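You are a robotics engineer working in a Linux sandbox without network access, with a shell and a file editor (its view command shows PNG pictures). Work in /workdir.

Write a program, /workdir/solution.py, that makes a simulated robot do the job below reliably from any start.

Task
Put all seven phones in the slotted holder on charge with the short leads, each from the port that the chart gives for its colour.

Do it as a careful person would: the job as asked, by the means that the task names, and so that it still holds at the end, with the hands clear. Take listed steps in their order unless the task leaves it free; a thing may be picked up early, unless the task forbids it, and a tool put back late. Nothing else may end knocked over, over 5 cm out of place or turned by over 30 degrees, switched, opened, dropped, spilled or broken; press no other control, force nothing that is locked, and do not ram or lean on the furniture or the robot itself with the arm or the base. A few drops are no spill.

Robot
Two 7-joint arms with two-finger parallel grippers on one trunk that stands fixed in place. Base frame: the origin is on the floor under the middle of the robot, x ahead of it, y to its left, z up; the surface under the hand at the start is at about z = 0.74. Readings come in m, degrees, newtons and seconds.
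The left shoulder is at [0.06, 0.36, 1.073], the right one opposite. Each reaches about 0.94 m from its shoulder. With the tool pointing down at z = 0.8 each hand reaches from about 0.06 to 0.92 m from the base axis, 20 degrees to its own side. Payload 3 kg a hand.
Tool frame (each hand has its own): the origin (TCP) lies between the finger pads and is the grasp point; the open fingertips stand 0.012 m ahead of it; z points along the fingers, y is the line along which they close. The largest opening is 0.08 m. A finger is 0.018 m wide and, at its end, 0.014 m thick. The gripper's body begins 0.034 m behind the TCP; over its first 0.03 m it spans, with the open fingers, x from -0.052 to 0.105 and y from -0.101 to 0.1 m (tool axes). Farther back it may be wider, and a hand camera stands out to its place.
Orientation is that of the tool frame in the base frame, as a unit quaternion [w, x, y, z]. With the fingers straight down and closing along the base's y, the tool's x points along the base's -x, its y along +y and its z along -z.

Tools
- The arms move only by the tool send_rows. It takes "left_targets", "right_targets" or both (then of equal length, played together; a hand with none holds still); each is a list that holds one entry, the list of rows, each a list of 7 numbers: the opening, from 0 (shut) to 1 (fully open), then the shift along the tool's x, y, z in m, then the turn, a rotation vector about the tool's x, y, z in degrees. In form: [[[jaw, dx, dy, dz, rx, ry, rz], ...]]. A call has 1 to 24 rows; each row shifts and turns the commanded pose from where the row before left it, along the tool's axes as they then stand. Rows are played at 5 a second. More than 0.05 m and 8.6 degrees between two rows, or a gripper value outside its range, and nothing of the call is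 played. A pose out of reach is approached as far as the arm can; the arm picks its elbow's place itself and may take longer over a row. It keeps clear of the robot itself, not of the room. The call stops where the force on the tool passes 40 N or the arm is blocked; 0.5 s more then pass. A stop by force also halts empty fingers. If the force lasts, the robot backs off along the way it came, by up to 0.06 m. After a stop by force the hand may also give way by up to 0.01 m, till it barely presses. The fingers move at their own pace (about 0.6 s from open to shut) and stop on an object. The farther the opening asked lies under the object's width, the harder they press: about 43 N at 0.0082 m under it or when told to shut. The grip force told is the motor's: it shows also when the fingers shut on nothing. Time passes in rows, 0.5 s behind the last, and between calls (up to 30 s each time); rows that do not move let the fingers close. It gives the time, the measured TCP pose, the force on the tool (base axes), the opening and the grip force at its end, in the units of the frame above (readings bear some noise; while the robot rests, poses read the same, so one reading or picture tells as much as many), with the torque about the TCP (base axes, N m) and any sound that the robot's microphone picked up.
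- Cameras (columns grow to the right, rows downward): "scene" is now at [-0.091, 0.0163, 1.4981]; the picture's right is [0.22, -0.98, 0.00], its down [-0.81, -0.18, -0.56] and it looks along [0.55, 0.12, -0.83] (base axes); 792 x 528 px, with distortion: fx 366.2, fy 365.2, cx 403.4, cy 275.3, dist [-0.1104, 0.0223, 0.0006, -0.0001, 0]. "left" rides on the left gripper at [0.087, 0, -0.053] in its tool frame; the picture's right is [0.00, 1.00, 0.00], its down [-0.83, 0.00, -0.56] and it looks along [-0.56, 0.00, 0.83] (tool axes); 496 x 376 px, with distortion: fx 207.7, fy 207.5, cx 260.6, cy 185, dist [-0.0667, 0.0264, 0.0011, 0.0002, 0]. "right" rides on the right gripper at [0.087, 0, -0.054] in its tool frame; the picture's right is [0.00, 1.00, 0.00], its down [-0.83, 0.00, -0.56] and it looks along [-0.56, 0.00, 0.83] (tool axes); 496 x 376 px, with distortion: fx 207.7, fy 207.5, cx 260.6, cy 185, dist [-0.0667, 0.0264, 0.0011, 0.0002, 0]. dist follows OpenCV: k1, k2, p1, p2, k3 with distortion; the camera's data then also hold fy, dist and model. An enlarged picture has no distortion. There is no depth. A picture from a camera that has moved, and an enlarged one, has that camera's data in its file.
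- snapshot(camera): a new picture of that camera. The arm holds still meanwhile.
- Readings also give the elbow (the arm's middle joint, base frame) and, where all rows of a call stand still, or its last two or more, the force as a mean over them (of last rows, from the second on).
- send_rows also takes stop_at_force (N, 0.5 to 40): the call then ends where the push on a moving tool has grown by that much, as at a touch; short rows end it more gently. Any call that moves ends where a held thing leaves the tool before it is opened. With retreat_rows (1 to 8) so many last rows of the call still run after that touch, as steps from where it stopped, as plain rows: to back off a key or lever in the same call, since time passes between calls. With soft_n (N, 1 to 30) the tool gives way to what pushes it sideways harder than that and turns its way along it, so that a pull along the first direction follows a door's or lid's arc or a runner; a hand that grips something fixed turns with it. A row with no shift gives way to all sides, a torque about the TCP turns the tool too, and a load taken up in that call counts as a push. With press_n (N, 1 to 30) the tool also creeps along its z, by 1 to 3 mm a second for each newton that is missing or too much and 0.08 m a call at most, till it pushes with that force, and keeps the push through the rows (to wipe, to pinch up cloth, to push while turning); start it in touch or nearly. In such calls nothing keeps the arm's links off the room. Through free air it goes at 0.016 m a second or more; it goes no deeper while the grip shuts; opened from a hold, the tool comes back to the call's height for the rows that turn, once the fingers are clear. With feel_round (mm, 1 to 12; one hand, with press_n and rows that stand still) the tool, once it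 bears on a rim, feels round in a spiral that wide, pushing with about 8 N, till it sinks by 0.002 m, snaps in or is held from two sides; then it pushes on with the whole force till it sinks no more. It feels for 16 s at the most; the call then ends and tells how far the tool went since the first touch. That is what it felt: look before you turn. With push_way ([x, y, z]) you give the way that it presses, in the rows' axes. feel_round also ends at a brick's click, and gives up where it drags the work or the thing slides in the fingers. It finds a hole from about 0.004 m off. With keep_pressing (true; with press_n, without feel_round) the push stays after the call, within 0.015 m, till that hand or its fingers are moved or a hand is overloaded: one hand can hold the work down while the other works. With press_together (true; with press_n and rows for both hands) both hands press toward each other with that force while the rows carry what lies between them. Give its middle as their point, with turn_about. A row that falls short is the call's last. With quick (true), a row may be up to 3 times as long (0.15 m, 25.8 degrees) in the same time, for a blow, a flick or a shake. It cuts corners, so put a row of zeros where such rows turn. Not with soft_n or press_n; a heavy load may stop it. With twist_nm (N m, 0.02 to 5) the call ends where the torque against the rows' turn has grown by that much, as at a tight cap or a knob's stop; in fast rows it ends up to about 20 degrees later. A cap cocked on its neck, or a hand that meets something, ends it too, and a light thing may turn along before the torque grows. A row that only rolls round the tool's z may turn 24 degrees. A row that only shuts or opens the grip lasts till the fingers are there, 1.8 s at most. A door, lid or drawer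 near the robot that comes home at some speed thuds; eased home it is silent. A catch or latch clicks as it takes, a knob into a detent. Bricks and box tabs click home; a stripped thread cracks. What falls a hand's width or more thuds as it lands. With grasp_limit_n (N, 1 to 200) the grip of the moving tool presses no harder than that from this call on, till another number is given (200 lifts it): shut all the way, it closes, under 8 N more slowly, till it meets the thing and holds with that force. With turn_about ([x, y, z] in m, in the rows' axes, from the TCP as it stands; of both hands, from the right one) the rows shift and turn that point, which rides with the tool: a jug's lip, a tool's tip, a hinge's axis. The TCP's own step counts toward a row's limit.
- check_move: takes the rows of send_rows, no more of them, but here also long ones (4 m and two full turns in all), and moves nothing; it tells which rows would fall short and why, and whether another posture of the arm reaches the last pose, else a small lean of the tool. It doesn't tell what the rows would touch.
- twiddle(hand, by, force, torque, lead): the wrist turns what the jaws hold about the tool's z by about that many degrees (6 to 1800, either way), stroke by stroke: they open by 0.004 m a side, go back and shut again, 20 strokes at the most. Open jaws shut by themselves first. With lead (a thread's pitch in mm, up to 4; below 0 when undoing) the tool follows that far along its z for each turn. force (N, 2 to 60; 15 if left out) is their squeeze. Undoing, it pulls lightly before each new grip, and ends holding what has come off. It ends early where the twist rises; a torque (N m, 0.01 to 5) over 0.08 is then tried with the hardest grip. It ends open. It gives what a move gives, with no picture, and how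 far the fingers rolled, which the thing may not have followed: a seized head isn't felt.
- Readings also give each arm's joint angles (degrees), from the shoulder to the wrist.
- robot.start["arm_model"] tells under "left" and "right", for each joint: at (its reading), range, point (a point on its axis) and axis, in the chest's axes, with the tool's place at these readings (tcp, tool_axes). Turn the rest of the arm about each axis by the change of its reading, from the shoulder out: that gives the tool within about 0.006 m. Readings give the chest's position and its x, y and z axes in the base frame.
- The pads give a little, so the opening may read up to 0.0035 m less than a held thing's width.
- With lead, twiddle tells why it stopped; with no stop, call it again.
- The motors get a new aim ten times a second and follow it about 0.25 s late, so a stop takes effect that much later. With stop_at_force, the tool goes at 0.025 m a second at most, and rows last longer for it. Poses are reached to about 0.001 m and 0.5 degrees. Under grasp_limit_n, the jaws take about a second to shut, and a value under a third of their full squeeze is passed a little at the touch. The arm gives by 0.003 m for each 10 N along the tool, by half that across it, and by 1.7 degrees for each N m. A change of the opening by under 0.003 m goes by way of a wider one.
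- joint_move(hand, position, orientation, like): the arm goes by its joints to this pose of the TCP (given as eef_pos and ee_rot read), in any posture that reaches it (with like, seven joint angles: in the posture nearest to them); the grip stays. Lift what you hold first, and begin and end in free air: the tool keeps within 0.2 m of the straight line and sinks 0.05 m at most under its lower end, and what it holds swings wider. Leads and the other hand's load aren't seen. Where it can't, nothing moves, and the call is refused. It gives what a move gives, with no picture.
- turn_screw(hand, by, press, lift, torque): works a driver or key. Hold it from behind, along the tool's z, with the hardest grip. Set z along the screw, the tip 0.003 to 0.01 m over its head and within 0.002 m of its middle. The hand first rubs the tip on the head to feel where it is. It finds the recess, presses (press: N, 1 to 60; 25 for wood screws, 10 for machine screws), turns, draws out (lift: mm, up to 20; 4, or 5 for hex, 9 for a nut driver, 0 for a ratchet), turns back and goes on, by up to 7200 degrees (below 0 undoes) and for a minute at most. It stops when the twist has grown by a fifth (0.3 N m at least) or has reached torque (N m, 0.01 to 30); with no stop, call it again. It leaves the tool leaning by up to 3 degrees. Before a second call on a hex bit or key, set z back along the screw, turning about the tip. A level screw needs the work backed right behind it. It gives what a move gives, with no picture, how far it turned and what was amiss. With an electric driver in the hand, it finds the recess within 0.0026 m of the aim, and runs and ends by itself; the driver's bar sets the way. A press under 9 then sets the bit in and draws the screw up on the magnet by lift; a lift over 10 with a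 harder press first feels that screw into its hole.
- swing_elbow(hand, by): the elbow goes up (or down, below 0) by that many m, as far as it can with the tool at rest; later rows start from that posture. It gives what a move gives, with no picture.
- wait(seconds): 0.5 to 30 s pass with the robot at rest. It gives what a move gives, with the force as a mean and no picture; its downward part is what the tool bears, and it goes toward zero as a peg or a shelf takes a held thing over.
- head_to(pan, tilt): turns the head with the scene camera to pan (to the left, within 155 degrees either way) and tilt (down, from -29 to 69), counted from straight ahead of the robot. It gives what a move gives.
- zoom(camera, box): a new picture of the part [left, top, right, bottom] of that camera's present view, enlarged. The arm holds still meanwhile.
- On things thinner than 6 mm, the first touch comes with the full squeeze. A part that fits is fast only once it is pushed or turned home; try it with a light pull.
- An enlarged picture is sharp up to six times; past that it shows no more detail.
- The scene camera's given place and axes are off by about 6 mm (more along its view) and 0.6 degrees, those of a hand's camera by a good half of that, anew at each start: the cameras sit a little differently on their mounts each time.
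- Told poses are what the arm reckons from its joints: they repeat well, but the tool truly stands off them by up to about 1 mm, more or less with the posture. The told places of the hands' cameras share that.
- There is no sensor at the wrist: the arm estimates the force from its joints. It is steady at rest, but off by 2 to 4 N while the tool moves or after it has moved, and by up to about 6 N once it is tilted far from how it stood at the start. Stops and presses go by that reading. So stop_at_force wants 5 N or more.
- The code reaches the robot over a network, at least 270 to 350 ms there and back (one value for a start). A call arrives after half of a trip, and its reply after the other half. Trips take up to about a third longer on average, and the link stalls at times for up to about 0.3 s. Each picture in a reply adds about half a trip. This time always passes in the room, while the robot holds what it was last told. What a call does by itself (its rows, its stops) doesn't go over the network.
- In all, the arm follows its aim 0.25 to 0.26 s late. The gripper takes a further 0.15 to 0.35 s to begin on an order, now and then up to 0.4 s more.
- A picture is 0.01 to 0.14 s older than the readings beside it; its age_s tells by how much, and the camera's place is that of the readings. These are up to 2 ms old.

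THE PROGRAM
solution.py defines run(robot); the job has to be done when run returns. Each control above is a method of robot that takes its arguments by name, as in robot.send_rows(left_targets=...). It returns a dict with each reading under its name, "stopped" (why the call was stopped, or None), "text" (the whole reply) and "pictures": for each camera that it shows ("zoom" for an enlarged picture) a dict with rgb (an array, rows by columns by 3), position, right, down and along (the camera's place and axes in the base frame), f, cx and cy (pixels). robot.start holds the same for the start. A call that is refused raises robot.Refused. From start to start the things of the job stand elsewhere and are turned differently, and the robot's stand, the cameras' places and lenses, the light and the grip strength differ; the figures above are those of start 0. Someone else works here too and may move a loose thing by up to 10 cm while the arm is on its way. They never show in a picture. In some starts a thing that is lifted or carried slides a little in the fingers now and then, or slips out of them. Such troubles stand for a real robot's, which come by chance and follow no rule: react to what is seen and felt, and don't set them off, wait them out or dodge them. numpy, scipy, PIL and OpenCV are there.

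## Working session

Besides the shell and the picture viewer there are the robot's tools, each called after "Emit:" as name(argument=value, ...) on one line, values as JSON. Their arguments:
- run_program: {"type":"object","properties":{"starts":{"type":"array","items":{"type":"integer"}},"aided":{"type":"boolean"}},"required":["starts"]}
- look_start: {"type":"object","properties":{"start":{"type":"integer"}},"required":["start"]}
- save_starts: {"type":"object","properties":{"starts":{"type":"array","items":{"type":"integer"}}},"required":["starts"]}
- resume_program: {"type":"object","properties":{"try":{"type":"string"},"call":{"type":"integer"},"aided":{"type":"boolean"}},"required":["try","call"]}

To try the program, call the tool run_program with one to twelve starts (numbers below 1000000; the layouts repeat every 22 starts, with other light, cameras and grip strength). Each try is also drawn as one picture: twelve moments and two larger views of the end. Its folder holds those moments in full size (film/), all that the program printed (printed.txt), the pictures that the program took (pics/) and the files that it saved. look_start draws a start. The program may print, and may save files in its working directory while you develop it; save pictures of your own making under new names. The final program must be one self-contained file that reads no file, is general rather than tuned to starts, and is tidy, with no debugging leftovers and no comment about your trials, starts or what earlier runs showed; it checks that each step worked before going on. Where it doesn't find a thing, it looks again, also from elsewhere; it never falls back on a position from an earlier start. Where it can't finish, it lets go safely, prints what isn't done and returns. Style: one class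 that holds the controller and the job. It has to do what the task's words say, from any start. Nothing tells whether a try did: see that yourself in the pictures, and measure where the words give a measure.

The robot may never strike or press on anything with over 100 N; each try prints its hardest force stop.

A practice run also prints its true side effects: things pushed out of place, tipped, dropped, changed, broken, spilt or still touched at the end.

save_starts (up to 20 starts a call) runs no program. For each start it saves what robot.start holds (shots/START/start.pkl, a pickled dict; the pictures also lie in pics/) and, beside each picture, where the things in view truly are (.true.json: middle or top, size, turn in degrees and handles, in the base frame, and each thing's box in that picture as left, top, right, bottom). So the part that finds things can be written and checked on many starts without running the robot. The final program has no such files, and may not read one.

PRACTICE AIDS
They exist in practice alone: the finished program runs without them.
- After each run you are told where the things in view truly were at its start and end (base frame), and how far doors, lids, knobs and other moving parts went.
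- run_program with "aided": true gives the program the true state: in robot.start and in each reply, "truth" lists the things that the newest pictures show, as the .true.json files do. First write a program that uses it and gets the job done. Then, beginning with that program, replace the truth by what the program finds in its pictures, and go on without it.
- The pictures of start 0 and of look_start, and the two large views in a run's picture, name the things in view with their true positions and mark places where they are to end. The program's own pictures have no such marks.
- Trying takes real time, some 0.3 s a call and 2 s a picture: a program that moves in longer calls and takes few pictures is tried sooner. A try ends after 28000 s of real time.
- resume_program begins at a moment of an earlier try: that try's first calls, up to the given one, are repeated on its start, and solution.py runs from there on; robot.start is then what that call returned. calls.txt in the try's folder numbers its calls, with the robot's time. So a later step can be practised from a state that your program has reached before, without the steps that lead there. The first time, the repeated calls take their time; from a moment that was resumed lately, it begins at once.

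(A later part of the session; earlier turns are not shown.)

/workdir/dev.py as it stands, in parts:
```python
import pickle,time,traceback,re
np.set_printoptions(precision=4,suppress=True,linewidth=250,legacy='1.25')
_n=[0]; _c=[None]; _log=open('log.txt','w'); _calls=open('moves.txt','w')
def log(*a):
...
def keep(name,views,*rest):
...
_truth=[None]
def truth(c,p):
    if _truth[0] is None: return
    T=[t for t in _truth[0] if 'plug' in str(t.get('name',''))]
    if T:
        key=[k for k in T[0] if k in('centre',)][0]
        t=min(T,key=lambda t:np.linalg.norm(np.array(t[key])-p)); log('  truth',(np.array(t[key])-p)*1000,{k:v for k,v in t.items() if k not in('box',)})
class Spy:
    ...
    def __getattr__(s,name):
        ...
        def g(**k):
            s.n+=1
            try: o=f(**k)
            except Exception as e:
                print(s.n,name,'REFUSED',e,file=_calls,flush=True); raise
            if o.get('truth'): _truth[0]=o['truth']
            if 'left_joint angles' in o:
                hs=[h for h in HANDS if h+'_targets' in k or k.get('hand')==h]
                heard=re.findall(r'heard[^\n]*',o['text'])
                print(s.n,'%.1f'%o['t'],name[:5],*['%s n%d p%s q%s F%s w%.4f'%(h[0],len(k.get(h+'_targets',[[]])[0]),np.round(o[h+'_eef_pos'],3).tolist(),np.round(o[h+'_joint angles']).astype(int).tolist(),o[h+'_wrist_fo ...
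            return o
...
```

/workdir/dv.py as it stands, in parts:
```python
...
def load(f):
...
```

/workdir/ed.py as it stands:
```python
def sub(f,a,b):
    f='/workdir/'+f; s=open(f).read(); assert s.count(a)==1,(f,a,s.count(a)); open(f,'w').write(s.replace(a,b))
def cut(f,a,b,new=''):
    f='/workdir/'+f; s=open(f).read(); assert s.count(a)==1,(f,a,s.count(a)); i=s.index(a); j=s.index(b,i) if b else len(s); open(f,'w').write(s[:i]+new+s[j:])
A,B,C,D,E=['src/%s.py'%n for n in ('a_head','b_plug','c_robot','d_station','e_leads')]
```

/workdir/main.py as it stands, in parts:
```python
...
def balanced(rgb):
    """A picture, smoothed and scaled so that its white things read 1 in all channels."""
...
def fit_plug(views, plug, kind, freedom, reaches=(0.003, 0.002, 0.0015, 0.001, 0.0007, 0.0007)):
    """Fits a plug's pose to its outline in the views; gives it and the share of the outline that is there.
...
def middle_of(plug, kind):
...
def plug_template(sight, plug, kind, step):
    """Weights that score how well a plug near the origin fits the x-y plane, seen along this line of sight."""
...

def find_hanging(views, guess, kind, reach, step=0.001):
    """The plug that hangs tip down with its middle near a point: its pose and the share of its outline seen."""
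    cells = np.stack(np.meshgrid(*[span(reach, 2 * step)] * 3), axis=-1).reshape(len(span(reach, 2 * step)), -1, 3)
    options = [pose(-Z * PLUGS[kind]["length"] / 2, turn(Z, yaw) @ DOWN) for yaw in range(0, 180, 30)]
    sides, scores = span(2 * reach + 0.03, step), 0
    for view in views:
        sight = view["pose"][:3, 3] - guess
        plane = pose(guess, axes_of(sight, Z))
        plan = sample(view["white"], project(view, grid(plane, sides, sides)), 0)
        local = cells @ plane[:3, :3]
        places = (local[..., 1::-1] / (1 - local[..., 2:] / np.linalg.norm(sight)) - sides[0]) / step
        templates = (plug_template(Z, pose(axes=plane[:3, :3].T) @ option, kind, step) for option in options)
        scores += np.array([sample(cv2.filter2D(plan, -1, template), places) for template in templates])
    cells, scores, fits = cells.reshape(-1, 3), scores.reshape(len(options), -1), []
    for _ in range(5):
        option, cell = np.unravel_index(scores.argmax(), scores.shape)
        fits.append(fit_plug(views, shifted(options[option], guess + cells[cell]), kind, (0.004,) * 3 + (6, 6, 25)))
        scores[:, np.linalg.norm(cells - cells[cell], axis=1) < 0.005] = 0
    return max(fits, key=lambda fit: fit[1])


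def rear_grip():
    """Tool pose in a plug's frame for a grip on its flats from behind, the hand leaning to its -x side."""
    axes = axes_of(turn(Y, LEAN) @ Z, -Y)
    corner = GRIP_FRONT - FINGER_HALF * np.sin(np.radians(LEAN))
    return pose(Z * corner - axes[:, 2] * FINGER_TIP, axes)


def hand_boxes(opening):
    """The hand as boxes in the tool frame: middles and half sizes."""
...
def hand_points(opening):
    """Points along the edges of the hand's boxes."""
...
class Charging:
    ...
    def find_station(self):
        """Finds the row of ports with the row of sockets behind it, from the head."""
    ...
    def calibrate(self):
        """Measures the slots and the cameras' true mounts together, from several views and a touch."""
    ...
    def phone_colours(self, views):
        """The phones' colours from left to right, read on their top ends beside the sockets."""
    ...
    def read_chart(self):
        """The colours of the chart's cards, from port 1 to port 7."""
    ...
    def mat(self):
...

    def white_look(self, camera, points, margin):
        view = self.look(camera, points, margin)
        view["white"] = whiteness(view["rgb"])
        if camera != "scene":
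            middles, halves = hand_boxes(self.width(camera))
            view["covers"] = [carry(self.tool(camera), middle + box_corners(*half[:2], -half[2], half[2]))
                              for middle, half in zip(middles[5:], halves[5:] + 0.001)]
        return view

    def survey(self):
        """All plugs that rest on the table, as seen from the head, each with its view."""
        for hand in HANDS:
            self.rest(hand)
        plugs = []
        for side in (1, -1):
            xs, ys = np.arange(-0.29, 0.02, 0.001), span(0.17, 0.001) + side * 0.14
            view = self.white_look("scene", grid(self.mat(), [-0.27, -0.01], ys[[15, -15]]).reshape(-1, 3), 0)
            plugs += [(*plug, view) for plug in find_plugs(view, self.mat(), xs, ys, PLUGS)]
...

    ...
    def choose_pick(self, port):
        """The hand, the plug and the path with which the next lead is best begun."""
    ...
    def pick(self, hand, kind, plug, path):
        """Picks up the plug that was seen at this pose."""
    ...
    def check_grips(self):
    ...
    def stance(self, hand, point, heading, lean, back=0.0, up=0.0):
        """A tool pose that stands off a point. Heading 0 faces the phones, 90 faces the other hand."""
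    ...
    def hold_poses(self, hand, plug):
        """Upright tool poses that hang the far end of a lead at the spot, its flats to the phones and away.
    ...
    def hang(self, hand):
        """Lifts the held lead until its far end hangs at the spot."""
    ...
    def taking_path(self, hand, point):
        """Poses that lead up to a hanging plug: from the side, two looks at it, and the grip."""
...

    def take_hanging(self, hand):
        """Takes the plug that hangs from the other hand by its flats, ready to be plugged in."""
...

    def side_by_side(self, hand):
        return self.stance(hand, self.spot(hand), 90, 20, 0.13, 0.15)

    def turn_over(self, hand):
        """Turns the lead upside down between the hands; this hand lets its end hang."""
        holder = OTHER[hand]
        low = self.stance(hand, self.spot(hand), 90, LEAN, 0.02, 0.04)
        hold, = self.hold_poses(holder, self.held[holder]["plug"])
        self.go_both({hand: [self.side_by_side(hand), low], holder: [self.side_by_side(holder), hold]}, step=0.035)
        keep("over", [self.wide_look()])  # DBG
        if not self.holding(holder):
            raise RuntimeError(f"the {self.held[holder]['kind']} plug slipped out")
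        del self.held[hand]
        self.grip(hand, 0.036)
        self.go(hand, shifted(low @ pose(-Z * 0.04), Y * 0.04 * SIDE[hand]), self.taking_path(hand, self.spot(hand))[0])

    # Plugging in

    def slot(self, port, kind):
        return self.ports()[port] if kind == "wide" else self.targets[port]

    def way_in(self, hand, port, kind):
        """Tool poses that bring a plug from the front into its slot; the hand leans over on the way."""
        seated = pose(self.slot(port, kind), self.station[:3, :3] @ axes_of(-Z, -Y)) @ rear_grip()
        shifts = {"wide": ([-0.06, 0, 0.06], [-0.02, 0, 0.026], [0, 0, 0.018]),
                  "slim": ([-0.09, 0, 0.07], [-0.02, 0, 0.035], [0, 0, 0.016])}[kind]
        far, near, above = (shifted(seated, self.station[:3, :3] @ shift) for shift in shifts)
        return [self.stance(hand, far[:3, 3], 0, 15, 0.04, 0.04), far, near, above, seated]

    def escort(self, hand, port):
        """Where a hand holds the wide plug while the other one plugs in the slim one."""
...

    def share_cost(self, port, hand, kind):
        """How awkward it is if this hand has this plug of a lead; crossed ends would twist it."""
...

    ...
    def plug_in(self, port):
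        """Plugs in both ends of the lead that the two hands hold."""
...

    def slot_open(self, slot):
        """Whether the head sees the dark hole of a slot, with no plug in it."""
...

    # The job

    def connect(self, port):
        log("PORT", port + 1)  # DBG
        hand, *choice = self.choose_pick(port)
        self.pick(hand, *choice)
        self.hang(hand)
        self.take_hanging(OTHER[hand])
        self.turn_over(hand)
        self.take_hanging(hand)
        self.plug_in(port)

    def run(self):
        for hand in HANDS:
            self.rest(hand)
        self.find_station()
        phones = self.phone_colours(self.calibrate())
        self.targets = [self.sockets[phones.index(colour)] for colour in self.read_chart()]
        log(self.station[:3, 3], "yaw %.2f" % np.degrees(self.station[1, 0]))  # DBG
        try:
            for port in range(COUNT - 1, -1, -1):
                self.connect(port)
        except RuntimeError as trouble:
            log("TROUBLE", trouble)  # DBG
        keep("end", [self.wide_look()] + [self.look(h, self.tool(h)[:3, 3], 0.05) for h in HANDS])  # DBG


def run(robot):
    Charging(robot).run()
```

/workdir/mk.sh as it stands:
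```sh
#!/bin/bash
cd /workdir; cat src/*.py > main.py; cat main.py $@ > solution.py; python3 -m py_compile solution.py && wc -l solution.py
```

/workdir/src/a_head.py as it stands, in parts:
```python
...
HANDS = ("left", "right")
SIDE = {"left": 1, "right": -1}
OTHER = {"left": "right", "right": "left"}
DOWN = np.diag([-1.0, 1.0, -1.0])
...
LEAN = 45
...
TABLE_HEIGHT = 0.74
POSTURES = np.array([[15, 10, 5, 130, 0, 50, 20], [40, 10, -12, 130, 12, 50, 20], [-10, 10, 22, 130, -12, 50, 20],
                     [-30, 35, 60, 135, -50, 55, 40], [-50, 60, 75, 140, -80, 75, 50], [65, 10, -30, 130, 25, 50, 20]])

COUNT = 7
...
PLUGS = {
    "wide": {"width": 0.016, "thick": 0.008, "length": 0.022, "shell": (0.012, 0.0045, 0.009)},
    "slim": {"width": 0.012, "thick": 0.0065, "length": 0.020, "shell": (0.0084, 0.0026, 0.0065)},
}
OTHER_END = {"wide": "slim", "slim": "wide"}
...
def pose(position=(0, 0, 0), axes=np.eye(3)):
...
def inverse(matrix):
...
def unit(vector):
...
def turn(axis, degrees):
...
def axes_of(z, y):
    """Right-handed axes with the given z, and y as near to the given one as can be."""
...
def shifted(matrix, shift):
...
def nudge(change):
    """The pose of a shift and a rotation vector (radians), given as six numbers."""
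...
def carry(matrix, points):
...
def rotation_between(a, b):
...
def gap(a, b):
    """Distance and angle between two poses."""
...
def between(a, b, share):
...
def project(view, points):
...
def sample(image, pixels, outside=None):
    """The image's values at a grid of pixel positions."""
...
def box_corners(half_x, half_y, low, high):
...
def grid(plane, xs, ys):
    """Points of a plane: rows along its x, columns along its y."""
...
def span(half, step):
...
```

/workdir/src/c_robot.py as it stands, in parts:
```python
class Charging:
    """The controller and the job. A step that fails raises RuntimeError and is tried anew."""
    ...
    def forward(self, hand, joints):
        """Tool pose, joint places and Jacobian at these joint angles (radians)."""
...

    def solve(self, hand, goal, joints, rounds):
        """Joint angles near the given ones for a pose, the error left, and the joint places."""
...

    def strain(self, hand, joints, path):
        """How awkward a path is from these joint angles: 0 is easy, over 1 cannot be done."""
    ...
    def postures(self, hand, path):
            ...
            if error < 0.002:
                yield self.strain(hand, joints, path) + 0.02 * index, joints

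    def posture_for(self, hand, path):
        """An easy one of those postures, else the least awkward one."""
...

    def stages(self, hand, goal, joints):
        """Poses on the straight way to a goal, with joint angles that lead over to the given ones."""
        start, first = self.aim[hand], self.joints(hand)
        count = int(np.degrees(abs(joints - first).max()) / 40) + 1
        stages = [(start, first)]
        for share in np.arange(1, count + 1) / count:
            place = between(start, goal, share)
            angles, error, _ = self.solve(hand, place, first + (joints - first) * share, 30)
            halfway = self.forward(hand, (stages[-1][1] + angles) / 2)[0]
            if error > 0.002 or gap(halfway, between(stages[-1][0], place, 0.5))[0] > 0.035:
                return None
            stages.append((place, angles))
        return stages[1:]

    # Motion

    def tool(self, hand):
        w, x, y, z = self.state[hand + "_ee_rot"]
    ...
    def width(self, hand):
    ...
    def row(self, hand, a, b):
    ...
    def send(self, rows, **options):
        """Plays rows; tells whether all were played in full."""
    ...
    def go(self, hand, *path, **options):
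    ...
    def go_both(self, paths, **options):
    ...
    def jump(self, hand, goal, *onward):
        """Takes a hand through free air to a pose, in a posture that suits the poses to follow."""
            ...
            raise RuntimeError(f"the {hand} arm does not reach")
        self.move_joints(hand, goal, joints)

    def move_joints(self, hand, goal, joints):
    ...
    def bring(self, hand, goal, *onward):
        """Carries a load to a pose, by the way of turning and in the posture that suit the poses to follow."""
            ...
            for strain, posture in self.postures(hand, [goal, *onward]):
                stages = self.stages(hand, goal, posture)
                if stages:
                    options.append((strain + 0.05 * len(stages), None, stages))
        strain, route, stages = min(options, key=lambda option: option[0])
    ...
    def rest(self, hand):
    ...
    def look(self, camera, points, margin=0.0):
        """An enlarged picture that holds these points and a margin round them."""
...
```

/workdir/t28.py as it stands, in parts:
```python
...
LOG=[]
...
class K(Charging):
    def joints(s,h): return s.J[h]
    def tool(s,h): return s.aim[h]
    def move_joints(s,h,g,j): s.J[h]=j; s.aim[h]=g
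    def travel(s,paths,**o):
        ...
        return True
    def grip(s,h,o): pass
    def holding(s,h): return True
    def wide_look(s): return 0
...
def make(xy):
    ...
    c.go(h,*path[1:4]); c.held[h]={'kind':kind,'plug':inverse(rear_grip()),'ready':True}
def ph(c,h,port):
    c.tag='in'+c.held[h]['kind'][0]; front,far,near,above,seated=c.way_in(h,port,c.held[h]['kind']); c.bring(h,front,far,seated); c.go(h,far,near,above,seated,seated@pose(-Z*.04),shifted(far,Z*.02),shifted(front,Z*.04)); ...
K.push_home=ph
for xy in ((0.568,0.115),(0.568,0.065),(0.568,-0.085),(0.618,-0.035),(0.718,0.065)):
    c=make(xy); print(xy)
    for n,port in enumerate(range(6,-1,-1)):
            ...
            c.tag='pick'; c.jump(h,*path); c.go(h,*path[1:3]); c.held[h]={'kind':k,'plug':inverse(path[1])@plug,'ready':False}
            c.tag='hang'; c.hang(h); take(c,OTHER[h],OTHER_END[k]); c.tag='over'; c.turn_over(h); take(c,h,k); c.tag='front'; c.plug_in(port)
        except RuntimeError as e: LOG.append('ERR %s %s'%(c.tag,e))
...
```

```bash
cd /workdir && cat > e1.py <<'EOF'
from ed import *
cut(A,"POSTURES =","\nCOUNT =","""POSTURES = np.array([[15, 10, 5, 130, 0, 50, 20], [40, 10, -12, 130, 12, 50, 20], [-10, 10, 22, 130, -12, 50, 20],
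                     [65, 10, -30, 130, 25, 50, 20], [-45, 75, 77, 128, -132, 70, 97], [-20, 65, 70, 115, -115, 65, 85]])
""")
cut(B,"def find_hanging(","def rear_grip",'''def find_hanging(views, guess, kind, reach, step=0.001):
    """The plug that hangs tip down with its middle near a point: its pose and the share of its outline seen."""
    cells = np.stack(np.meshgrid(*[span(reach, 2 * step)] * 3), axis=-1).reshape(len(span(reach, 2 * step)), -1, 3)
    tilts = [turn(axis, tilt) for axis, tilt in ((X, 0), (X, 18), (X, -18), (Y, 18), (Y, -18))]
    options = [pose(axes=turn(Z, yaw) @ DOWN @ tilt) @ pose(Z * PLUGS[kind]["length"] / 2)
               for yaw in range(0, 180, 30) for tilt in tilts]
    sides, scores = span(2 * reach + 0.03, step), 0
    for view in views:
        sight = view["pose"][:3, 3] - guess
        plane = pose(guess, axes_of(sight, Z))
        plan = sample(view["white"], project(view, grid(plane, sides, sides)), 0)
        local = cells @ plane[:3, :3]
        places = (local[..., 1::-1] / (1 - local[..., 2:] / np.linalg.norm(sight)) - sides[0]) / step
        templates = (plug_template(Z, pose(axes=plane[:3, :3].T) @ option, kind, step) for option in options)
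        scores += np.array([sample(cv2.filter2D(plan, -1, template), places) for template in templates])
    cells, scores, fits = cells.reshape(-1, 3), scores.reshape(len(options), -1), []
    freedom = (0.004, 0.004, 0.004, 10, 10, 25)
    for _ in range(12):
        option, cell = np.unravel_index(scores.argmax(), scores.shape)
        fits.append(fit_plug(views, shifted(options[option], guess + cells[cell]), kind, freedom))
        scores[:, np.linalg.norm(cells - cells[cell], axis=1) < reach / 8 + 0.002] = -1
    best = max(fits, key=lambda fit: fit[1])[0]
    fits += [fit_plug(views, best @ nudge(change), kind, freedom)
             for change in np.kron([[1], [-1]], np.diag([0.002, 0.002, 0.002, 0.15, 0.15, 0.3]))]
    return max(fits, key=lambda fit: fit[1])


''')
cut(C,"    def stages(","    # Motion",'''    def stages(self, hand, goal, joints):
        """Poses on the straight way to a goal, with joint angles that lead over to the given ones."""
        start, first = self.aim[hand], self.joints(hand)
        for count in range(1, 7):
            stages = [(start, first)]
            for share in np.arange(1, count + 1) / count:
                place = between(start, goal, share)
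                angles, error, _ = self.solve(hand, place, first + (joints - first) * share, 30)
                halfway = self.forward(hand, (stages[-1][1] + angles) / 2)[0]
                if error > 0.002 or gap(halfway, between(stages[-1][0], place, 0.5))[0] > 0.03:
                    break
                stages.append((place, angles))
            else:
                return stages[1:]
        return None

''')
sub(C,"options.append((strain + 0.05 * len(stages), None, stages))","options.append((strain + 0.02 * len(stages), None, stages))")
sub(C,"yield self.strain(hand, joints, path) + 0.02 * index, joints","yield self.strain(hand, joints, path) + 0.01 * index, joints")
cut(E,"    def white_look(","    def survey(",'''    def plug_look(self, camera, points, margin, hanging=False):
        """A picture with the maps that plugs are found in; hanging plugs turn their shaded sides to the camera."""
        view = self.look(camera, points, margin)
        view["white"] = (greyness if hanging else whiteness)(view["rgb"])
        if hanging:
            view["shade"] = np.log(balanced(view["rgb"]).mean(axis=2) + 0.05)
        if camera != "scene":
            middles, halves = hand_boxes(self.width(camera))
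            view["covers"] = [carry(self.tool(camera), middle + box_corners(*half[:2], -half[2], half[2]))
                              for middle, half in zip(middles[5:], halves[5:] + 0.001)]
        return view

''')
s=open(E).read().replace('white_look','plug_look'); open(E,'w').write(s)
cut(E,"    def take_hanging(","    def side_by_side(",'''    def measure_hanging(self, hand, kind):
        """The pose of the plug that hangs near the spot, its -x side to the hand, and how well it was seen."""
        spot = self.spot(hand)
        self.go(hand, self.taking_path(hand, spot)[1])
        views = [self.plug_look(camera, spot, 0.065, True) for camera in ("scene", hand)]
        plug, share = find_hanging(views, spot, kind, 0.05)
        middle = middle_of(plug, kind)
        log("  hang", hand, kind, "%.2f" % share, (middle - spot) * 1000)  # DBG
        keep("hang", views, plug, kind, spot)  # DBG
        if share < 0.35:
            return plug, 0.0
        views = [self.plug_look(hand, middle, 0.03, True)]
        truth(self, middle)  # DBG
        self.go(hand, self.taking_path(hand, middle)[2])
        views.append(self.plug_look(hand, middle, 0.03, True))
        plug, share = find_hanging(views, middle, kind, 0.008)
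        if plug[1, 0] * SIDE[hand] > 0:
            plug = plug @ pose(axes=turn(Z, 180))
        log("  close %.2f" % share, (middle_of(plug, kind) - middle) * 1000, "tilt", np.degrees(plug[:2, 2]).round(), "twist %.0f" % np.degrees(np.arcsin(plug[0, 0])))  # DBG
        keep("close", views, plug, kind, middle)  # DBG
        truth(self, middle_of(plug, kind))  # DBG
        return plug, share

    def take_hanging(self, hand):
        """Takes the plug that hangs from the other hand by its flats, ready to be plugged in."""
        holder = OTHER[hand]
        kind = OTHER_END[self.held[holder]["kind"]]
        spot = self.spot(hand)
        path = self.taking_path(hand, spot) + [self.side_by_side(hand)]
        self.opening[hand] = 0.036
        if self.strain(hand, self.joints(hand), path) > 0.6 or gap(self.aim[hand], path[0])[0] > 0.1:
            self.jump(hand, *path)
        for attempt in range(6):
            plug, share = self.measure_hanging(hand, kind)
            self.check_grips()
            grasp, middle = plug @ rear_grip(), middle_of(plug, kind)
            twist = np.degrees(np.arcsin(plug[:3, 0] @ self.station[:3, 0])) * SIDE[hand]
            room = carry(inverse(self.mat()) @ grasp, hand_points(0.036))[:, 2].min()
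            if share > 0.4 and (abs(twist) > 22 or np.linalg.norm((middle - spot)[:2]) > 0.035 or room < 0.01):
                place = np.r_[spot[:2], middle[2] + max(0.0, 0.02 - room)]
                self.go(holder, pose(place, turn(Z, -twist)) @ pose(-middle) @ self.aim[holder], step=0.015, swing=5)
            elif share > 0.6 - 0.03 * attempt:
                break
            self.state = self.robot.wait(seconds=3)
        else:
            self.rest(hand)
            self.lay_down(holder)
            raise RuntimeError(f"the hanging {kind} plug was not found")
        self.go(hand, shifted(grasp, -plug[:3, 0] * 0.035 + Z * 0.01))
        self.go(hand, grasp, step=0.012)
        self.grip(hand, 0)
        log("  taken", self.width(hand))  # DBG
        keep("taken", [self.look(hand, middle, 0.025), self.wide_look()])  # DBG
        truth(self, middle)  # DBG
        self.held[hand] = {"kind": kind, "plug": inverse(rear_grip()), "ready": True}
        self.check_grips()

''')
cut(E,"    def turn_over(","    # Plugging in",'''    def turn_over(self, hand):
        """Turns the lead upside down between the hands; this hand lets its end hang."""
        holder = OTHER[hand]
        low = self.stance(hand, self.spot(hand), 90, LEAN, 0.01, 0.035)
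        hold, = self.hold_poses(holder, self.held[holder]["plug"])
        self.go_both({hand: [self.side_by_side(hand), low], holder: [self.side_by_side(holder), hold]}, step=0.035)
        if not self.holding(holder):
            raise RuntimeError(f"the {self.held[holder]['kind']} plug slipped out")
        self.let_go(hand, 0.036)
        self.go(hand, shifted(low @ pose(-Z * 0.04), Y * 0.04 * SIDE[hand]), self.taking_path(hand, self.spot(hand))[0])

    def let_go(self, hand, opening):
        self.held.pop(hand, None)
        self.grip(hand, opening)

    def lay_down(self, hand):
        """Lays the held lead out on the mat."""
        self.hang(hand)
        across = self.station[:3, 1] * SIDE[hand]
        low = pose(carry(self.mat(), [-0.14, 0.17 * SIDE[hand], 0.04]), self.aim[hand][:3, :3])
        self.go(hand, shifted(self.aim[hand], -0.08 * across), low, step=0.03)
        self.let_go(hand, 0.036)
        self.go(hand, shifted(low, Z * 0.12))

''')
cut(E,"    def share_cost(","    def slot_open(",'''    def slot_strain(self, hand, port, kind):
        return self.posture_for(hand, self.way_in(hand, port, kind)[1:])[0]

    def share_cost(self, port, hand, kind):
        """How awkward it is if this hand has this plug of a lead; crossed ends would twist it."""
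        strains = self.slot_strain(hand, port, kind), self.slot_strain(OTHER[hand], port, OTHER_END[kind])
        crossed = (self.slot(port, kind) - self.slot(port, OTHER_END[kind]))[1] * SIDE[hand] < 0
        return 2 * max(*strains, 0.7) + 0.25 * crossed

    def push_home(self, hand, port):
        """Pushes the held plug into its slot until it snaps in, and lets go of it."""
        kind = self.held[hand]["kind"]
        front, far, near, above, seated = self.way_in(hand, port, kind)
        self.bring(hand, front)
        self.bring(hand, far, seated)
        self.go(hand, near, above, step=0.03)
        for _ in range(2):
            self.check_grips()
            keep("hover", [self.look(hand, self.slot(port, kind) + Z * 0.012, 0.025), self.wide_look()], self.slot(port, kind))  # DBG
            truth(self, middle_of(self.tool(hand) @ self.held[hand]["plug"], kind))  # DBG
            self.go(hand, shifted(seated, Z * (PLUGS[kind]["shell"][2] + 0.004)), step=0.01)
            self.travel({hand: [shifted(seated, Z * -0.004)]}, step=0.002, stop_at_force=8)
            log("  touch", hand, kind, (self.tool(hand) - seated)[:3, 3] * 1000, "snap" in self.state["text"])  # DBG
            if "snap" not in self.state["text"]:
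                down = (self.tool(hand)[:3, :3].T @ -Z).tolist()
                self.send({hand: [self.row(hand, pose(), pose())] * 3}, press_n=15, feel_round=4, push_way=down)
                self.aim[hand] = self.tool(hand)
                log("  felt", (self.tool(hand) - seated)[:3, 3] * 1000, "snap" in self.state["text"], (self.state["stopped"] or "")[30:110])  # DBG
            if "snap" in self.state["text"]:
                self.seated.add((port, kind))
                self.let_go(hand, 0.016)
                self.go(hand, self.aim[hand] @ pose(-Z * 0.04), shifted(far, Z * 0.02),
                        shifted(front, [0, 0.15 * SIDE[hand], 0.09]))
                self.rest(hand)
                return
            self.go(hand, above, step=0.01)
        self.held[hand]["ready"] = False
        self.go(hand, near, far)
        self.bring(hand, front, self.side_by_side(hand))
        raise RuntimeError(f"the {kind} plug did not go in")

    def plug_slim(self, port):
        """Plugs the slim end in while the other hand keeps the wide one near."""
        first, second = sorted(HANDS, key=lambda hand: self.held[hand]["kind"])
        front = self.stance(first, self.way_in(first, port, "slim")[0][:3, 3], 45, 15)
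        self.go_both({first: [self.side_by_side(first), front],
                      second: [self.side_by_side(second), self.escort(second, port)]}, step=0.035)
        self.push_home(first, port)

    def take_out(self, port, kind):
        """Pulls a plug out of its slot, so that its lead can be begun anew."""
        hand = min(set(HANDS) - set(self.held), key=lambda hand: self.slot_strain(hand, port, kind))
        front, far, near, above, seated = self.way_in(hand, port, kind)
        if self.held:
            self.bring(OTHER[hand], self.escort(OTHER[hand], port), self.side_by_side(OTHER[hand]))
        self.opening[hand] = 0.02
        self.jump(hand, shifted(front, Z * 0.06))
        self.bring(hand, far, seated)
        self.go(hand, seated @ pose(-Z * 0.04))
        self.travel({hand: [seated]}, step=0.004, stop_at_force=12)
        self.grip(hand, 0)
        self.held[hand] = {"kind": kind, "plug": inverse(rear_grip()), "ready": True}
        self.check_grips()
        self.go(hand, above, step=0.005)
        self.check_grips()
        self.seated.remove((port, kind))
        self.go(hand, near, far, step=0.02)
        self.bring(hand, front, self.side_by_side(hand))

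''')
cut(E,"    # The job",None,'''    # The job

    def advance(self, port):
        """Does the next step that a port needs, going by what is plugged in and what the hands hold."""
        seated = [kind for kind in PLUGS if (port, kind) in self.seated]
        ready = [hand for hand, load in self.held.items() if load["ready"]]
        log("step", port + 1, seated, {h[0]: (l["kind"], l["ready"]) for h, l in self.held.items()})  # DBG
        if seated and ready:
            self.push_home(ready[0], port)
        elif seated:
            self.take_out(port, seated[0])
        elif len(ready) == 2:
            self.plug_slim(port)
        elif len(self.held) == 2:
            hand = min(HANDS, key=lambda hand: hand in ready)
            self.turn_over(hand)
            self.take_hanging(hand)
        elif self.held:
            holder, = self.held
            self.hang(holder)
            self.take_hanging(OTHER[holder])
        else:
            self.pick(*self.choose_pick(port))

    def recover(self):
        """After a failed step: forgets what slipped out and draws the hands back."""
        self.aim = {hand: self.tool(hand) for hand in HANDS}
        for hand in sorted(HANDS, key=lambda hand: self.aim[hand][2, 3]):
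            if hand not in self.held or not self.holding(hand):
                self.let_go(hand, max(self.opening[hand], self.width(hand) + 0.012))
            if self.aim[hand][2, 3] < self.station[2, 3] + 0.15:
                back = self.aim[hand] @ pose(-Z * 0.04)
                self.travel({hand: [back, shifted(back, [0, 0.03 * SIDE[hand], 0.06])]})
        for hand in set(HANDS) - set(self.held):
            self.rest(hand)

    def connect(self, port):
        """Links a port with its phone; tells whether that worked."""
        troubles = 0
        while not all((port, kind) in self.seated for kind in PLUGS):
            try:
                if troubles % 1:
                    troubles += 0.5
                    self.recover()
                self.advance(port)
            except RuntimeError as trouble:
                log("TROUBLE", trouble)  # DBG
                keep("trouble", [self.wide_look()] + [self.look(h, self.tool(h)[:3, 3], 0.05) for h in HANDS])  # DBG
                troubles += 0.5
                if troubles > 3:
                    return False
        return True

    def run(self):
        for hand in HANDS:
            self.rest(hand)
        self.find_station()
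        phones = self.phone_colours(self.calibrate())
        self.targets = [self.sockets[phones.index(colour)] for colour in self.read_chart()]
        log(self.station[:3, 3], "yaw %.2f" % np.degrees(self.station[1, 0]))  # DBG
        for port in range(COUNT - 1, -1, -1):
            if not self.connect(port):
                print(f"Not done: port {port + 1}")
                break
        keep("end", [self.wide_look()])  # DBG
''')
s=open('dev.py').read()
s=s.replace("log('  truth',(np.array(t[key])-p)*1000,{k:v for k,v in t.items() if k not in('box',)})","log('    truth',((np.array(t[key])-p)*1000).round(1),'yaw',t.get('yaw'),'tilt',t.get('tilt'))").replace("precision=4","precision=1")
s=s.replace("if o.get('truth'): _truth[0]=o['truth']","if o.get('truth'): _truth[0]=o['truth']\n            if 'pop' in o.get('text','') or 'thud' in o.get('text',''): log('HEARD',re.findall(r'heard[^\\n]*',o['text']))")
open('dev.py','w').write(s)
sub(E,'log(self.station[:3, 3], "yaw','log(self.station[:3, 3] * 1000, "yaw')
EOF
python3 e1.py && ./mk.sh dev.py && python3 t31.py && python3 - <<'EOF'
s=open('/workdir/t28.py').read()
i=s.index("def ph("); j=s.index("K.push_home=ph")
s=s[:i]+"""def ph(c,h,port):
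    c.tag='in'+c.held[h]['kind'][0]; front,far,near,above,seated=c.way_in(h,port,c.held[h]['kind']); c.bring(h,front); c.bring(h,far,seated); c.go(h,near,above,seated,seated@pose(-Z*.04),shifted(far,Z*.02),shifted(front,[0,.15*SIDE[h],.09])); del c.held[h]
    j=c.J[h]; c.rest(h); P=np.array([(inverse(c.station)@c.forward(h,j+(c.J[h]-j)*t)[0])[:3,3] for t in np.linspace(0,1,15)]); 
    if P[:,2].min()<P[0,2]-.02 or P[:,0].max()>P[0,0]+.03: LOG.append('rest(z%.2f x%.2f)'%(P[:,2].min(),P[:,0].max()))
"""+s[j:]
s=s.replace("c.plug_in(port)","c.plug_slim(port); c.push_home(list(c.held)[0],port)")
open('/workdir/t28.py','w').write(s)
EOF
python3 t28.py
```

```text
1395 solution.py
runs/015_start0/k005_close.pkl wide 0.81 [ 0.4325 -0.0048  0.7919] [ 0.0222  0.0121 -0.1696] [ 0.9542 -0.4   ] yaw -1 0.5s
runs/015_start3/k004_close.pkl slim 0.80 [0.4805 0.0231 0.7927] [0.0355 0.0116 0.2505] [ 1.2523 -0.8685] yaw -2 0.4s
runs/015_start5/k004_close.pkl slim 0.47 [0.5365 0.0135 0.7901] [-0.2689  0.8407 -1.8947] [-2.2184  2.5051] yaw 33 0.4s
runs/015_start3/k003_hang.pkl slim 0.68 [0.4809 0.0242 0.7911] [-0.2842 -0.0148  0.523 ] [ 3.0689 -1.1774] yaw 2 0.6s
runs/015_start3/k008_hang.pkl wide 0.70 [ 0.481  -0.0771  0.7798] [ 0.4215 -0.0518 -0.0969] [ 5.941  -4.1004] yaw -21 0.6s
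runs/015_start0/k004_hang.pkl wide 0.59 [ 0.4314 -0.0038  0.7906] [ 0.0023 -0.0983  0.6789] [0.9069 0.4865] yaw -8 0.6s
runs/015_start0/k009_hang.pkl slim 0.72 [0.4218 0.0853 0.7859] [ 0.2938 -0.2177  0.1678] [13.7511  1.9093] yaw -6 0.6s
runs/015_start5/k003_hang.pkl slim 0.78 [0.5354 0.0106 0.7927] [ 0.0213 -0.0504 -0.4205] [-1.8956 -0.725 ] yaw -5 0.6s
(0.568, 0.115)
   7 r slim 2.29/1.89 bright 0.69 S1 rest(z0.28 x-0.07) bleft 0.45 3 bleft 0.88 S3 inw:l0.76 rest(z-0.01 x-0.11)
   6 l wide 2.01/1.61 bright 0.28 3 bright 0.71 S4 rest(z0.05 x-0.07) bleft 0.84 S2 inw:l0.75 rest(z-0.01 x-0.11)
   5 l wide 2.20/1.80 bright 0.62 1 rest(z0.28 x-0.05) bleft 0.31 3 bleft 0.82 S2 inw:l0.72 rest(z-0.01 x-0.11)
   4 l wide 1.88/1.48 bright 0.27 3 bright 0.73 S4 rest(z0.06 x-0.07) bleft 0.80 S3 rest(z-0.01 x-0.11)
   3 l wide 2.05/1.65 bright 0.55 S1 rest(z0.28 x-0.04) bleft 0.42 3 bleft 0.77 S4 rest(z-0.01 x-0.11)
   2 l wide 1.80/1.40 bright 0.62 S1 rest(z0.28 x-0.06) bleft 0.68 S2 rest(z-0.01 x-0.11)
   1 l wide 1.80/1.40 rest(z0.28 x-0.05) bleft 2.00 1 inw:l2.00 inw:l2.00
(0.568, 0.065)
   7 r slim 2.30/1.90 bright 0.74 S5 rest(z0.05 x-0.07) bleft 0.45 3 bleft 0.89 S3 inw:l0.76 rest(z-0.01 x-0.11)
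   6 l wide 2.04/1.64 bright 0.27 3 bright 0.68 S4 rest(z0.05 x-0.07) bleft 0.86 S2 inw:l0.76 rest(z-0.01 x-0.11)
   5 l wide 2.27/1.87 bright 0.65 S1 rest(z0.28 x-0.06) bleft 0.40 3 bleft 0.85 S2 inw:l0.75 rest(z-0.01 x-0.11)
   4 l wide 1.97/1.57 bright 0.28 3 bright 0.71 S4 rest(z0.05 x-0.07) bleft 0.44 3 bleft 0.87 S4 inw:l0.73 rest(z-0.01 x-0.11)
   3 l wide 2.16/1.76 rest(z0.28 x-0.05) bleft 0.79 S2 inw:l0.70 rest(z-0.01 x-0.11)
   2 l wide 1.82/1.42 bright 0.72 S1 rest(z0.28 x-0.07) bleft 0.79 S4 rest(z-0.01 x-0.11)
   1 l wide 1.80/1.40 bright 0.64 1 rest(z0.28 x-0.06) bleft 0.70 S2 rest(z-0.01 x-0.11)
(0.568, -0.085)
   7 l wide 2.17/1.77 bright 0.38 3 bright 0.84 1 ins:r0.84 ins:r0.80 rest(z0.28 x-0.07) bleft 0.82 S3 inw:l0.70 rest(z0.04 x-0.11)
   6 l wide 1.98/1.58 bright 0.45 3 bright 0.81 1 ins:r0.81 rest(z0.28 x-0.07) bleft 0.86 1 inw:l0.85 inw:l0.85 rest(z0.22 x-0.07)
   5 l wide 2.27/1.87 bright 0.27 3 bright 0.69 S4 rest(z0.03 x-0.07) bleft 0.46 3 bleft 0.87 S3 inw:l0.75 rest(z0.02 x-0.11)
   4 l wide 2.04/1.64 bright 0.43 3 bright 0.73 1 ins:r0.73 rest(z0.28 x-0.07) bleft 0.90 S4 inw:l0.76 rest(z0.02 x-0.11)
   3 l wide 2.30/1.90 bright 0.26 3 bright 0.70 S3 rest(z0.03 x-0.07) bleft 0.45 3 bleft 0.89 S3 inw:l0.76 rest(z0.01 x-0.11)
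   2 l wide 2.04/1.64 bright 0.28 3 bright 0.92 1 ins:r0.91 ins:r0.89 rest(z0.28 x-0.06) bleft 0.42 3 bleft 0.90 S4 inw:l0.76 rest(z0.01 x-0.11)
   1 l wide 2.02/1.62 bright 0.26 3 bright 0.69 S3 rest(z0.03 x-0.07) bleft 0.44 3 bleft 0.89 S4 inw:l0.75 rest(z0.01 x-0.11)
(0.618, -0.035)
   7 l wide 2.10/1.70 bright 0.25 3 bright 0.58 S4 rest(z0.05 x-0.07) bleft 0.78 1 inw:l0.78 inw:l0.78 rest(z0.22 x-0.07)
   6 l wide 1.82/1.42 bright 0.54 S4 rest(z0.04 x-0.07) bleft 0.79 S4 rest(z0.02 x-0.11)
   5 l wide 2.09/1.69 bright 0.26 3 bright 0.63 S4 rest(z0.05 x-0.07) bleft 0.43 3 bleft 0.80 S4 rest(z0.02 x-0.11)
   4 l wide 1.84/1.44 bright 0.27 3 bright 0.56 S4 rest(z0.04 x-0.07) bleft 0.80 S4 rest(z0.01 x-0.11)
   3 l wide 2.07/1.67 bright 0.63 1 rest(z0.28 x-0.06) bleft 0.43 3 bleft 0.79 S4 rest(z0.01 x-0.11)
   2 l wide 1.80/1.40 bright 0.26 3 bright 0.61 S4 rest(z0.05 x-0.07) bleft 0.40 3 bleft 0.78 S4 rest(z0.01 x-0.11)
   1 l wide 1.80/1.40 bright 0.57 S1 rest(z0.28 x-0.07) bleft 0.42 3 bleft 0.75 S4 rest(z0.01 x-0.11)
(0.718, 0.065)
   7 l wide 2.05/1.65 bright 0.64 1 bright 0.32 S2 rest(z0.28 x-0.07)
   6 l wide 1.80/1.40 bright 0.37 S2 rest(z0.28 x-0.07)
   5 l wide 2.05/1.65 bright 0.04 S2 rest(z0.28 x-0.07) bleft 0.38 3 bleft 0.70 S3 rest(z0.05 x-0.11)
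   4 l wide 1.80/1.40 bright 0.36 S2 rest(z0.28 x-0.07) bleft 0.63 1
   3 l wide 2.05/1.65 bright 0.61 1 bright 0.73 S2 rest(z0.28 x-0.07) bleft 0.38 3 bleft 0.68 S3 rest(z0.05 x-0.11)
   2 l wide 1.80/1.40 bright 0.02 S1 rest(z0.28 x-0.07) bleft 0.66 S3 rest(z0.05 x-0.11)
   1 l wide 1.80/1.40 bright 0.06 S2 rest(z0.28 x-0.07) bleft 0.36 3 bleft 0.63 S3 rest(z0.05 x-0.11)
```

```bash
cd /workdir && cat > e1.py <<'EOF'
from ed import *
cut(C,"    def stages(","    # Motion",'''    def stages(self, hand, goal, joints, play, count=20):
        """Poses with joint angles that lead to a goal and its posture, within some play of the straight way."""
        track = [(self.aim[hand], self.joints(hand))]
        for left in range(count, 0, -1):
            place, angles = track[-1]
            place = between(place, goal, 1 / left)
            track.append((place, self.solve(hand, place, angles + (joints - angles) / left, 10)[0]))

        def follows(first, last):
            (a, before), (b, after) = track[first], track[last]
            return all(gap(self.forward(hand, before + (after - before) * share)[0], between(a, b, share))[0] < limit
                       for share, limit in ((1, 0.003), (1 / 3, play), (2 / 3, play)))
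        ends = [0]
        while ends[-1] < count:
            ends.append(next((last for last in range(count, ends[-1], -1) if follows(ends[-1], last)), np.inf))
        return [track[end] for end in ends[1:]] if ends[-1] == count else None

''')
sub(C,"stages = self.stages(hand, goal, posture)","stages = self.stages(hand, goal, posture, 0.03)")
sub(C,"""        self.move_joints(hand, goal, joints)
""","""        for stage in self.stages(hand, goal, joints, 0.07) or [(goal, joints)]:
            self.move_joints(hand, *stage)
""")
s=open('t28.py').read()
i=s.index("    j=c.J[h]; c.rest(h)"); j=s.index("K.push_home=ph")
s=s[:i]+"    c.rest(h)\n"+s[j:]
s=s.replace("    def grip(s","    def stages(s,h,g,j,p):\n        o=Charging.stages(s,h,g,j,p)\n        if p>.05 and (not o or len(o)>3): LOG.append('jump:%s%s'%(s.tag,o and len(o)))\n        return o\n    def grip(s").replace("c=make(xy);","c=make(xy); c.tag='';")
open('t28.py','w').write(s)
EOF
python3 e1.py && ./mk.sh dev.py && time python3 t28.py | sed 's/bright/bR/g;s/bleft/bL/g'
```

```text
1397 solution.py
(0.568, 0.115)
   7 r slim 2.29/1.89 bR 0.69 S1 bL 0.45 3 bL 0.88 S3 inw:l0.76 jump:inwNone
   6 l wide 2.01/1.61 bR 0.28 3 bR 0.69 S3 jump:insNone bL 0.84 S2 inw:l0.75 jump:inwNone
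   5 l wide 2.20/1.80 bR 0.62 1 bL 0.31 3 bL 0.82 S2 inw:l0.72 jump:inwNone
   4 l wide 1.88/1.48 bR 0.27 3 bR 0.71 S3 jump:insNone bL 0.98 3 inw:l0.93 inw:l0.92
   3 l wide 2.05/1.65 bR 0.55 S1 bL 0.42 3 bL 0.73 S2 jump:inwNone
   2 l wide 1.80/1.40 bR 0.62 S1 bL 2.00 1 inw:l1.00 inw:l2.00
   1 l wide 1.80/1.40 bL 2.00 1 inw:l2.00 inw:l2.00
(0.568, 0.065)
   7 r slim 2.30/1.90 bR 0.70 S3 jump:insNone bL 0.45 3 bL 0.89 S3 inw:l0.76 jump:inwNone
   6 l wide 2.04/1.64 bR 0.27 3 bR 0.66 S3 jump:insNone bL 0.86 S2 inw:l0.76 jump:inwNone
   5 l wide 2.27/1.87 bR 0.65 S1 bL 0.40 3 bL 0.85 S2 inw:l0.75 jump:inwNone
   4 l wide 1.97/1.57 bR 0.28 3 bR 0.69 S3 jump:insNone bL 0.44 3 bL 0.83 S2 inw:l0.73 jump:inwNone
   3 l wide 2.16/1.76 bL 0.79 S2 inw:l0.70 jump:inwNone
   2 l wide 1.82/1.42 bR 0.71 S3 jump:insNone bL 0.75 S2 jump:inwNone
   1 l wide 1.80/1.40 bR 0.64 1 bL 0.72 S3 jump:inwNone
(0.568, -0.085)
   7 l wide 2.17/1.77 bR 0.38 3 bR 0.60 S4 jump:insNone bL 0.82 S3 inw:l0.70 jump:inwNone
   6 l wide 1.98/1.58 bR 0.45 3 bR 0.81 1 ins:r0.81 bL 0.85 S3 inw:l0.73 jump:inwNone
   5 l wide 2.27/1.87 bR 0.27 3 bR 0.65 S2 jump:insNone bL 0.46 3 bL 0.87 S3 inw:l0.75 jump:inwNone
   4 l wide 2.04/1.64 bR 0.43 3 bR 0.73 1 ins:r0.73 bL 0.88 S3 inw:l0.76 jump:inwNone
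   3 l wide 2.30/1.90 bR 0.26 3 bR 0.70 S3 jump:insNone bL 0.45 3 bL 0.89 S3 inw:l0.76 jump:inwNone
   2 l wide 2.04/1.64 bR 0.28 3 bR 0.61 S2 jump:insNone bL 0.42 3 bL 0.88 S3 inw:l0.76 jump:inwNone
   1 l wide 2.02/1.62 bR 0.26 3 bR 0.67 S2 jump:insNone bL 0.44 3 bL 0.87 S3 inw:l0.75 jump:inwNone
(0.618, -0.035)
   7 l wide 2.10/1.70 bR 0.25 3 bR 0.56 S3 jump:insNone bL 0.78 1 inw:l0.78 inw:l0.78
   6 l wide 1.82/1.42 bR 0.50 S2 jump:insNone bL 0.77 S3 jump:inwNone
   5 l wide 2.09/1.69 bR 0.26 3 bR 0.61 S3 jump:insNone bL 0.43 3 bL 0.78 S3 jump:inwNone
   4 l wide 1.84/1.44 bR 0.27 3 bR 0.54 S3 jump:insNone bL 0.78 S3 jump:inwNone
   3 l wide 2.07/1.67 bR 0.63 1 bL 0.43 3 bL 0.77 S3 jump:inwNone
   2 l wide 1.80/1.40 bR 0.26 3 bR 0.59 S3 jump:insNone bL 0.40 3 bL 0.76 S3 jump:inwNone
   1 l wide 1.80/1.40 bR 0.57 S1 bL 0.42 3 bL 0.73 S3 jump:inwNone
(0.718, 0.065)
   7 l wide 2.05/1.65 bR 0.64 1 bR 0.32 S2
   6 l wide 1.80/1.40 bR 0.37 S2
   5 l wide 2.05/1.65 bR 0.02 S1 bL 0.38 3 bL 0.70 S3 jump:inwNone
   4 l wide 1.80/1.40 bR 0.36 S2 bL 0.63 1
   3 l wide 2.05/1.65 bR 0.61 1 bR 0.73 S2 bL 0.38 3 bL 0.68 S3 jump:inwNone
   2 l wide 1.80/1.40 bR 0.02 S1 bL 0.66 S3 jump:inwNone
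   1 l wide 1.80/1.40 bR 0.04 S1 bL 0.36 3 bL 0.63 S3 jump:inwNone
real	0m37.336s
user	0m37.447s
sys	0m0.055s
```

```bash
cd /workdir && cat > e1.py <<'EOF'
from ed import *
cut(C,"    def solve(","    def strain(",'''    def solve(self, hand, goal, joints, rounds, elbow=None):
        """Joint angles near the given ones for a pose, the error left, and the joint places.

        With a place for the elbow, the arm also swings its elbow toward that.
        """
        for _ in range(rounds):
            tool, points, jacobian = self.forward(hand, joints)
            error = np.r_[goal[:3, 3] - tool[:3, 3], tool[:3, :3] @ rotation_between(tool, goal)]
            if elbow is not None:
                swing = unit(np.cross(points[5] - points[0], points[3] - points[0]))
                slopes = np.cross(jacobian[3:, :3].T, points[3] - points[:3]) @ swing
                jacobian = np.vstack([jacobian, np.r_[slopes, np.zeros(4)]])
                error = np.r_[error, swing @ (elbow - points[3])]
            if abs(error).max() < 1e-3:
                break
            change = jacobian.T @ np.linalg.solve(jacobian @ jacobian.T + 2e-4 * np.eye(len(error)), error)
            joints = np.clip(joints + change * min(1, 0.3 / abs(change).max()), *self.arm[hand]["range"].T)
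        return joints, abs(error).max(), points

''')
cut(C,"    def stages(","    # Motion",'''    def stages(self, hand, goal, joints, play, count=16):
        """Poses with joint angles that lead to a goal and its posture, within some play of the straight way."""
        def follows(first, last):
            (a, before), (b, after) = track[first], track[last]
            return all(gap(self.forward(hand, before + (after - before) * share)[0], between(a, b, share))[0] < limit
                       for share, limit in ((1, 0.003), (1 / 3, play), (2 / 3, play)))

        start = self.aim[hand], self.joints(hand)
        first, last = (self.forward(hand, angles)[1][3] for angles in (start[1], joints))
        shares = np.arange(1, count) / count
        for delay in (0, 0.5, -0.5):
            track = [start]
            for share in shares:
                place = between(start[0], goal, np.interp(share, [max(0, delay), min(1, 1 + delay)], [0, 1]))
                elbow = first + (last - first) * np.interp(share, [max(0, -delay), min(1, 1 - delay)], [0, 1])
                track.append((place, self.solve(hand, place, track[-1][1], 10, elbow)[0]))
            track.append((goal, joints))
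            ends = [0]
            while ends[-1] < count:
                ends.append(next((end for end in range(count, ends[-1], -1) if follows(ends[-1], end)), np.inf))
            if ends[-1] == count and (len(ends) == 2 or abs(track[-2][1] - joints).max() < 0.6):
                return [track[end] for end in ends[1:]]
        return None

''')
sub(E,"self.stance(hand, far[:3, 3], 0, 15, 0.04, 0.04)","self.stance(hand, far[:3, 3], 0, 5, 0.03, 0.04)")
EOF
python3 e1.py && ./mk.sh dev.py && time python3 t28.py | sed 's/bright/bR/g;s/bleft/bL/g'
```

```text
1412 solution.py
(0.568, 0.115)
   7 r slim 2.29/1.89 bR 0.69 S1 bL 0.43 3 bL 0.88 S3 inw:l0.76 jump:inwNone
   6 l wide 2.01/1.61 jump:pickNone bR 0.25 3 bR 0.69 S3 jump:insNone bL 0.84 S2 inw:l0.75 jump:inwNone
   5 l wide 2.20/1.80 jump:pickNone bR 0.61 1 bL 0.31 3 bL 0.82 S2 inw:l0.72 jump:inwNone
   4 l wide 1.88/1.48 bR 0.71 S3 jump:insNone bL 0.80 S3 jump:inwNone
   3 l wide 2.05/1.65 bR 0.55 S1 bL 0.97 S2 inw:l0.88 jump:inwNone
   2 l wide 1.80/1.40 bR 0.62 S1 bL 0.70 S3 jump:inwNone
   1 l wide 1.80/1.40 bL 0.63 S2 jump:inwNone
(0.568, 0.065)
   7 r slim 2.30/1.90 bR 0.70 S3 jump:insNone bL 0.89 S3 inw:l0.76 jump:inwNone
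   6 l wide 2.04/1.64 bR 0.25 3 bR 0.66 S3 jump:insNone bL 0.86 S2 inw:l0.76 jump:inwNone
   5 l wide 2.27/1.87 bR 0.65 S1 bL 0.85 S2 inw:l0.75 jump:inwNone
   4 l wide 1.97/1.57 bR 0.25 3 bR 0.69 S3 jump:insNone bL 0.85 S3 inw:l0.73 jump:inwNone
   3 l wide 2.16/1.76 bL 0.81 S3 inw:l0.70 jump:inwNone
   2 l wide 1.82/1.42 bR 0.71 S3 jump:insNone bL 0.77 S3 jump:inwNone
   1 l wide 1.80/1.40 bR 0.63 1 bL 0.72 S3 jump:inwNone
(0.568, -0.085)
   7 l wide 2.17/1.77 bR 0.58 S3 jump:insNone bL 0.82 S3 inw:l0.70 jump:inwNone
   6 l wide 1.98/1.58 bR 0.81 1 ins:r0.81 bL 0.85 S3 inw:l0.73 jump:inwNone
   5 l wide 2.27/1.87 bR 0.27 3 bR 0.67 S3 jump:insNone bL 0.87 S3 inw:l0.75
   4 l wide 2.04/1.64 bR 0.54 S4 jump:insNone bL 0.88 S3 inw:l0.76 jump:inwNone
   3 l wide 2.30/1.90 bR 0.24 3 bR 0.70 S3 jump:insNone bL 0.89 S3 inw:l0.76 jump:inwNone
   2 l wide 2.04/1.64 bR 0.27 3 bR 0.63 S3 jump:insNone bL 0.88 S3 inw:l0.76 jump:inwNone
   1 l wide 2.02/1.62 bR 0.24 3 bR 0.69 S3 jump:insNone bL 0.87 S3 inw:l0.75 jump:inwNone
(0.618, -0.035)
   7 l wide 2.10/1.70 bR 0.25 3 bR 0.56 S3 jump:insNone bL 0.78 S3 jump:inwNone
   6 l wide 1.82/1.42 bR 0.52 S3 jump:insNone bL 0.77 S3 jump:inwNone
   5 l wide 2.09/1.69 bR 0.24 3 bR 0.61 S3 jump:insNone bL 0.78 S3
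   4 l wide 1.84/1.44 bR 0.27 3 bR 0.54 S3 jump:insNone bL 0.78 S3 jump:inwNone
   3 l wide 2.07/1.67 bR 0.62 1 bL 0.77 S3 jump:inwNone
   2 l wide 1.80/1.40 bR 0.24 3 bR 0.59 S3 jump:insNone bL 0.76 S3 jump:inwNone
   1 l wide 1.80/1.40 bR 0.59 S2 bL 0.73 S3 jump:inwNone
(0.718, 0.065)
   7 l wide 2.05/1.65 bR 0.32 S2
   6 l wide 1.80/1.40 bR 0.37 S2
   5 l wide 2.05/1.65 bR 0.25 S2 bL 0.65 3
   4 l wide 1.80/1.40 bR 0.36 S2 bL 0.66 1
   3 l wide 2.05/1.65 bR 0.85 1 ins:r0.85 bR 0.73 S2 bL 0.68 S3 jump:inwNone
   2 l wide 1.80/1.40 bR 0.29 S2 bL 0.66 S3 jump:inwNone
   1 l wide 1.80/1.40 bR 0.39 S2 bL 0.63 S3 jump:inwNone
real	0m43.208s
user	0m43.329s
sys	0m0.040s
```

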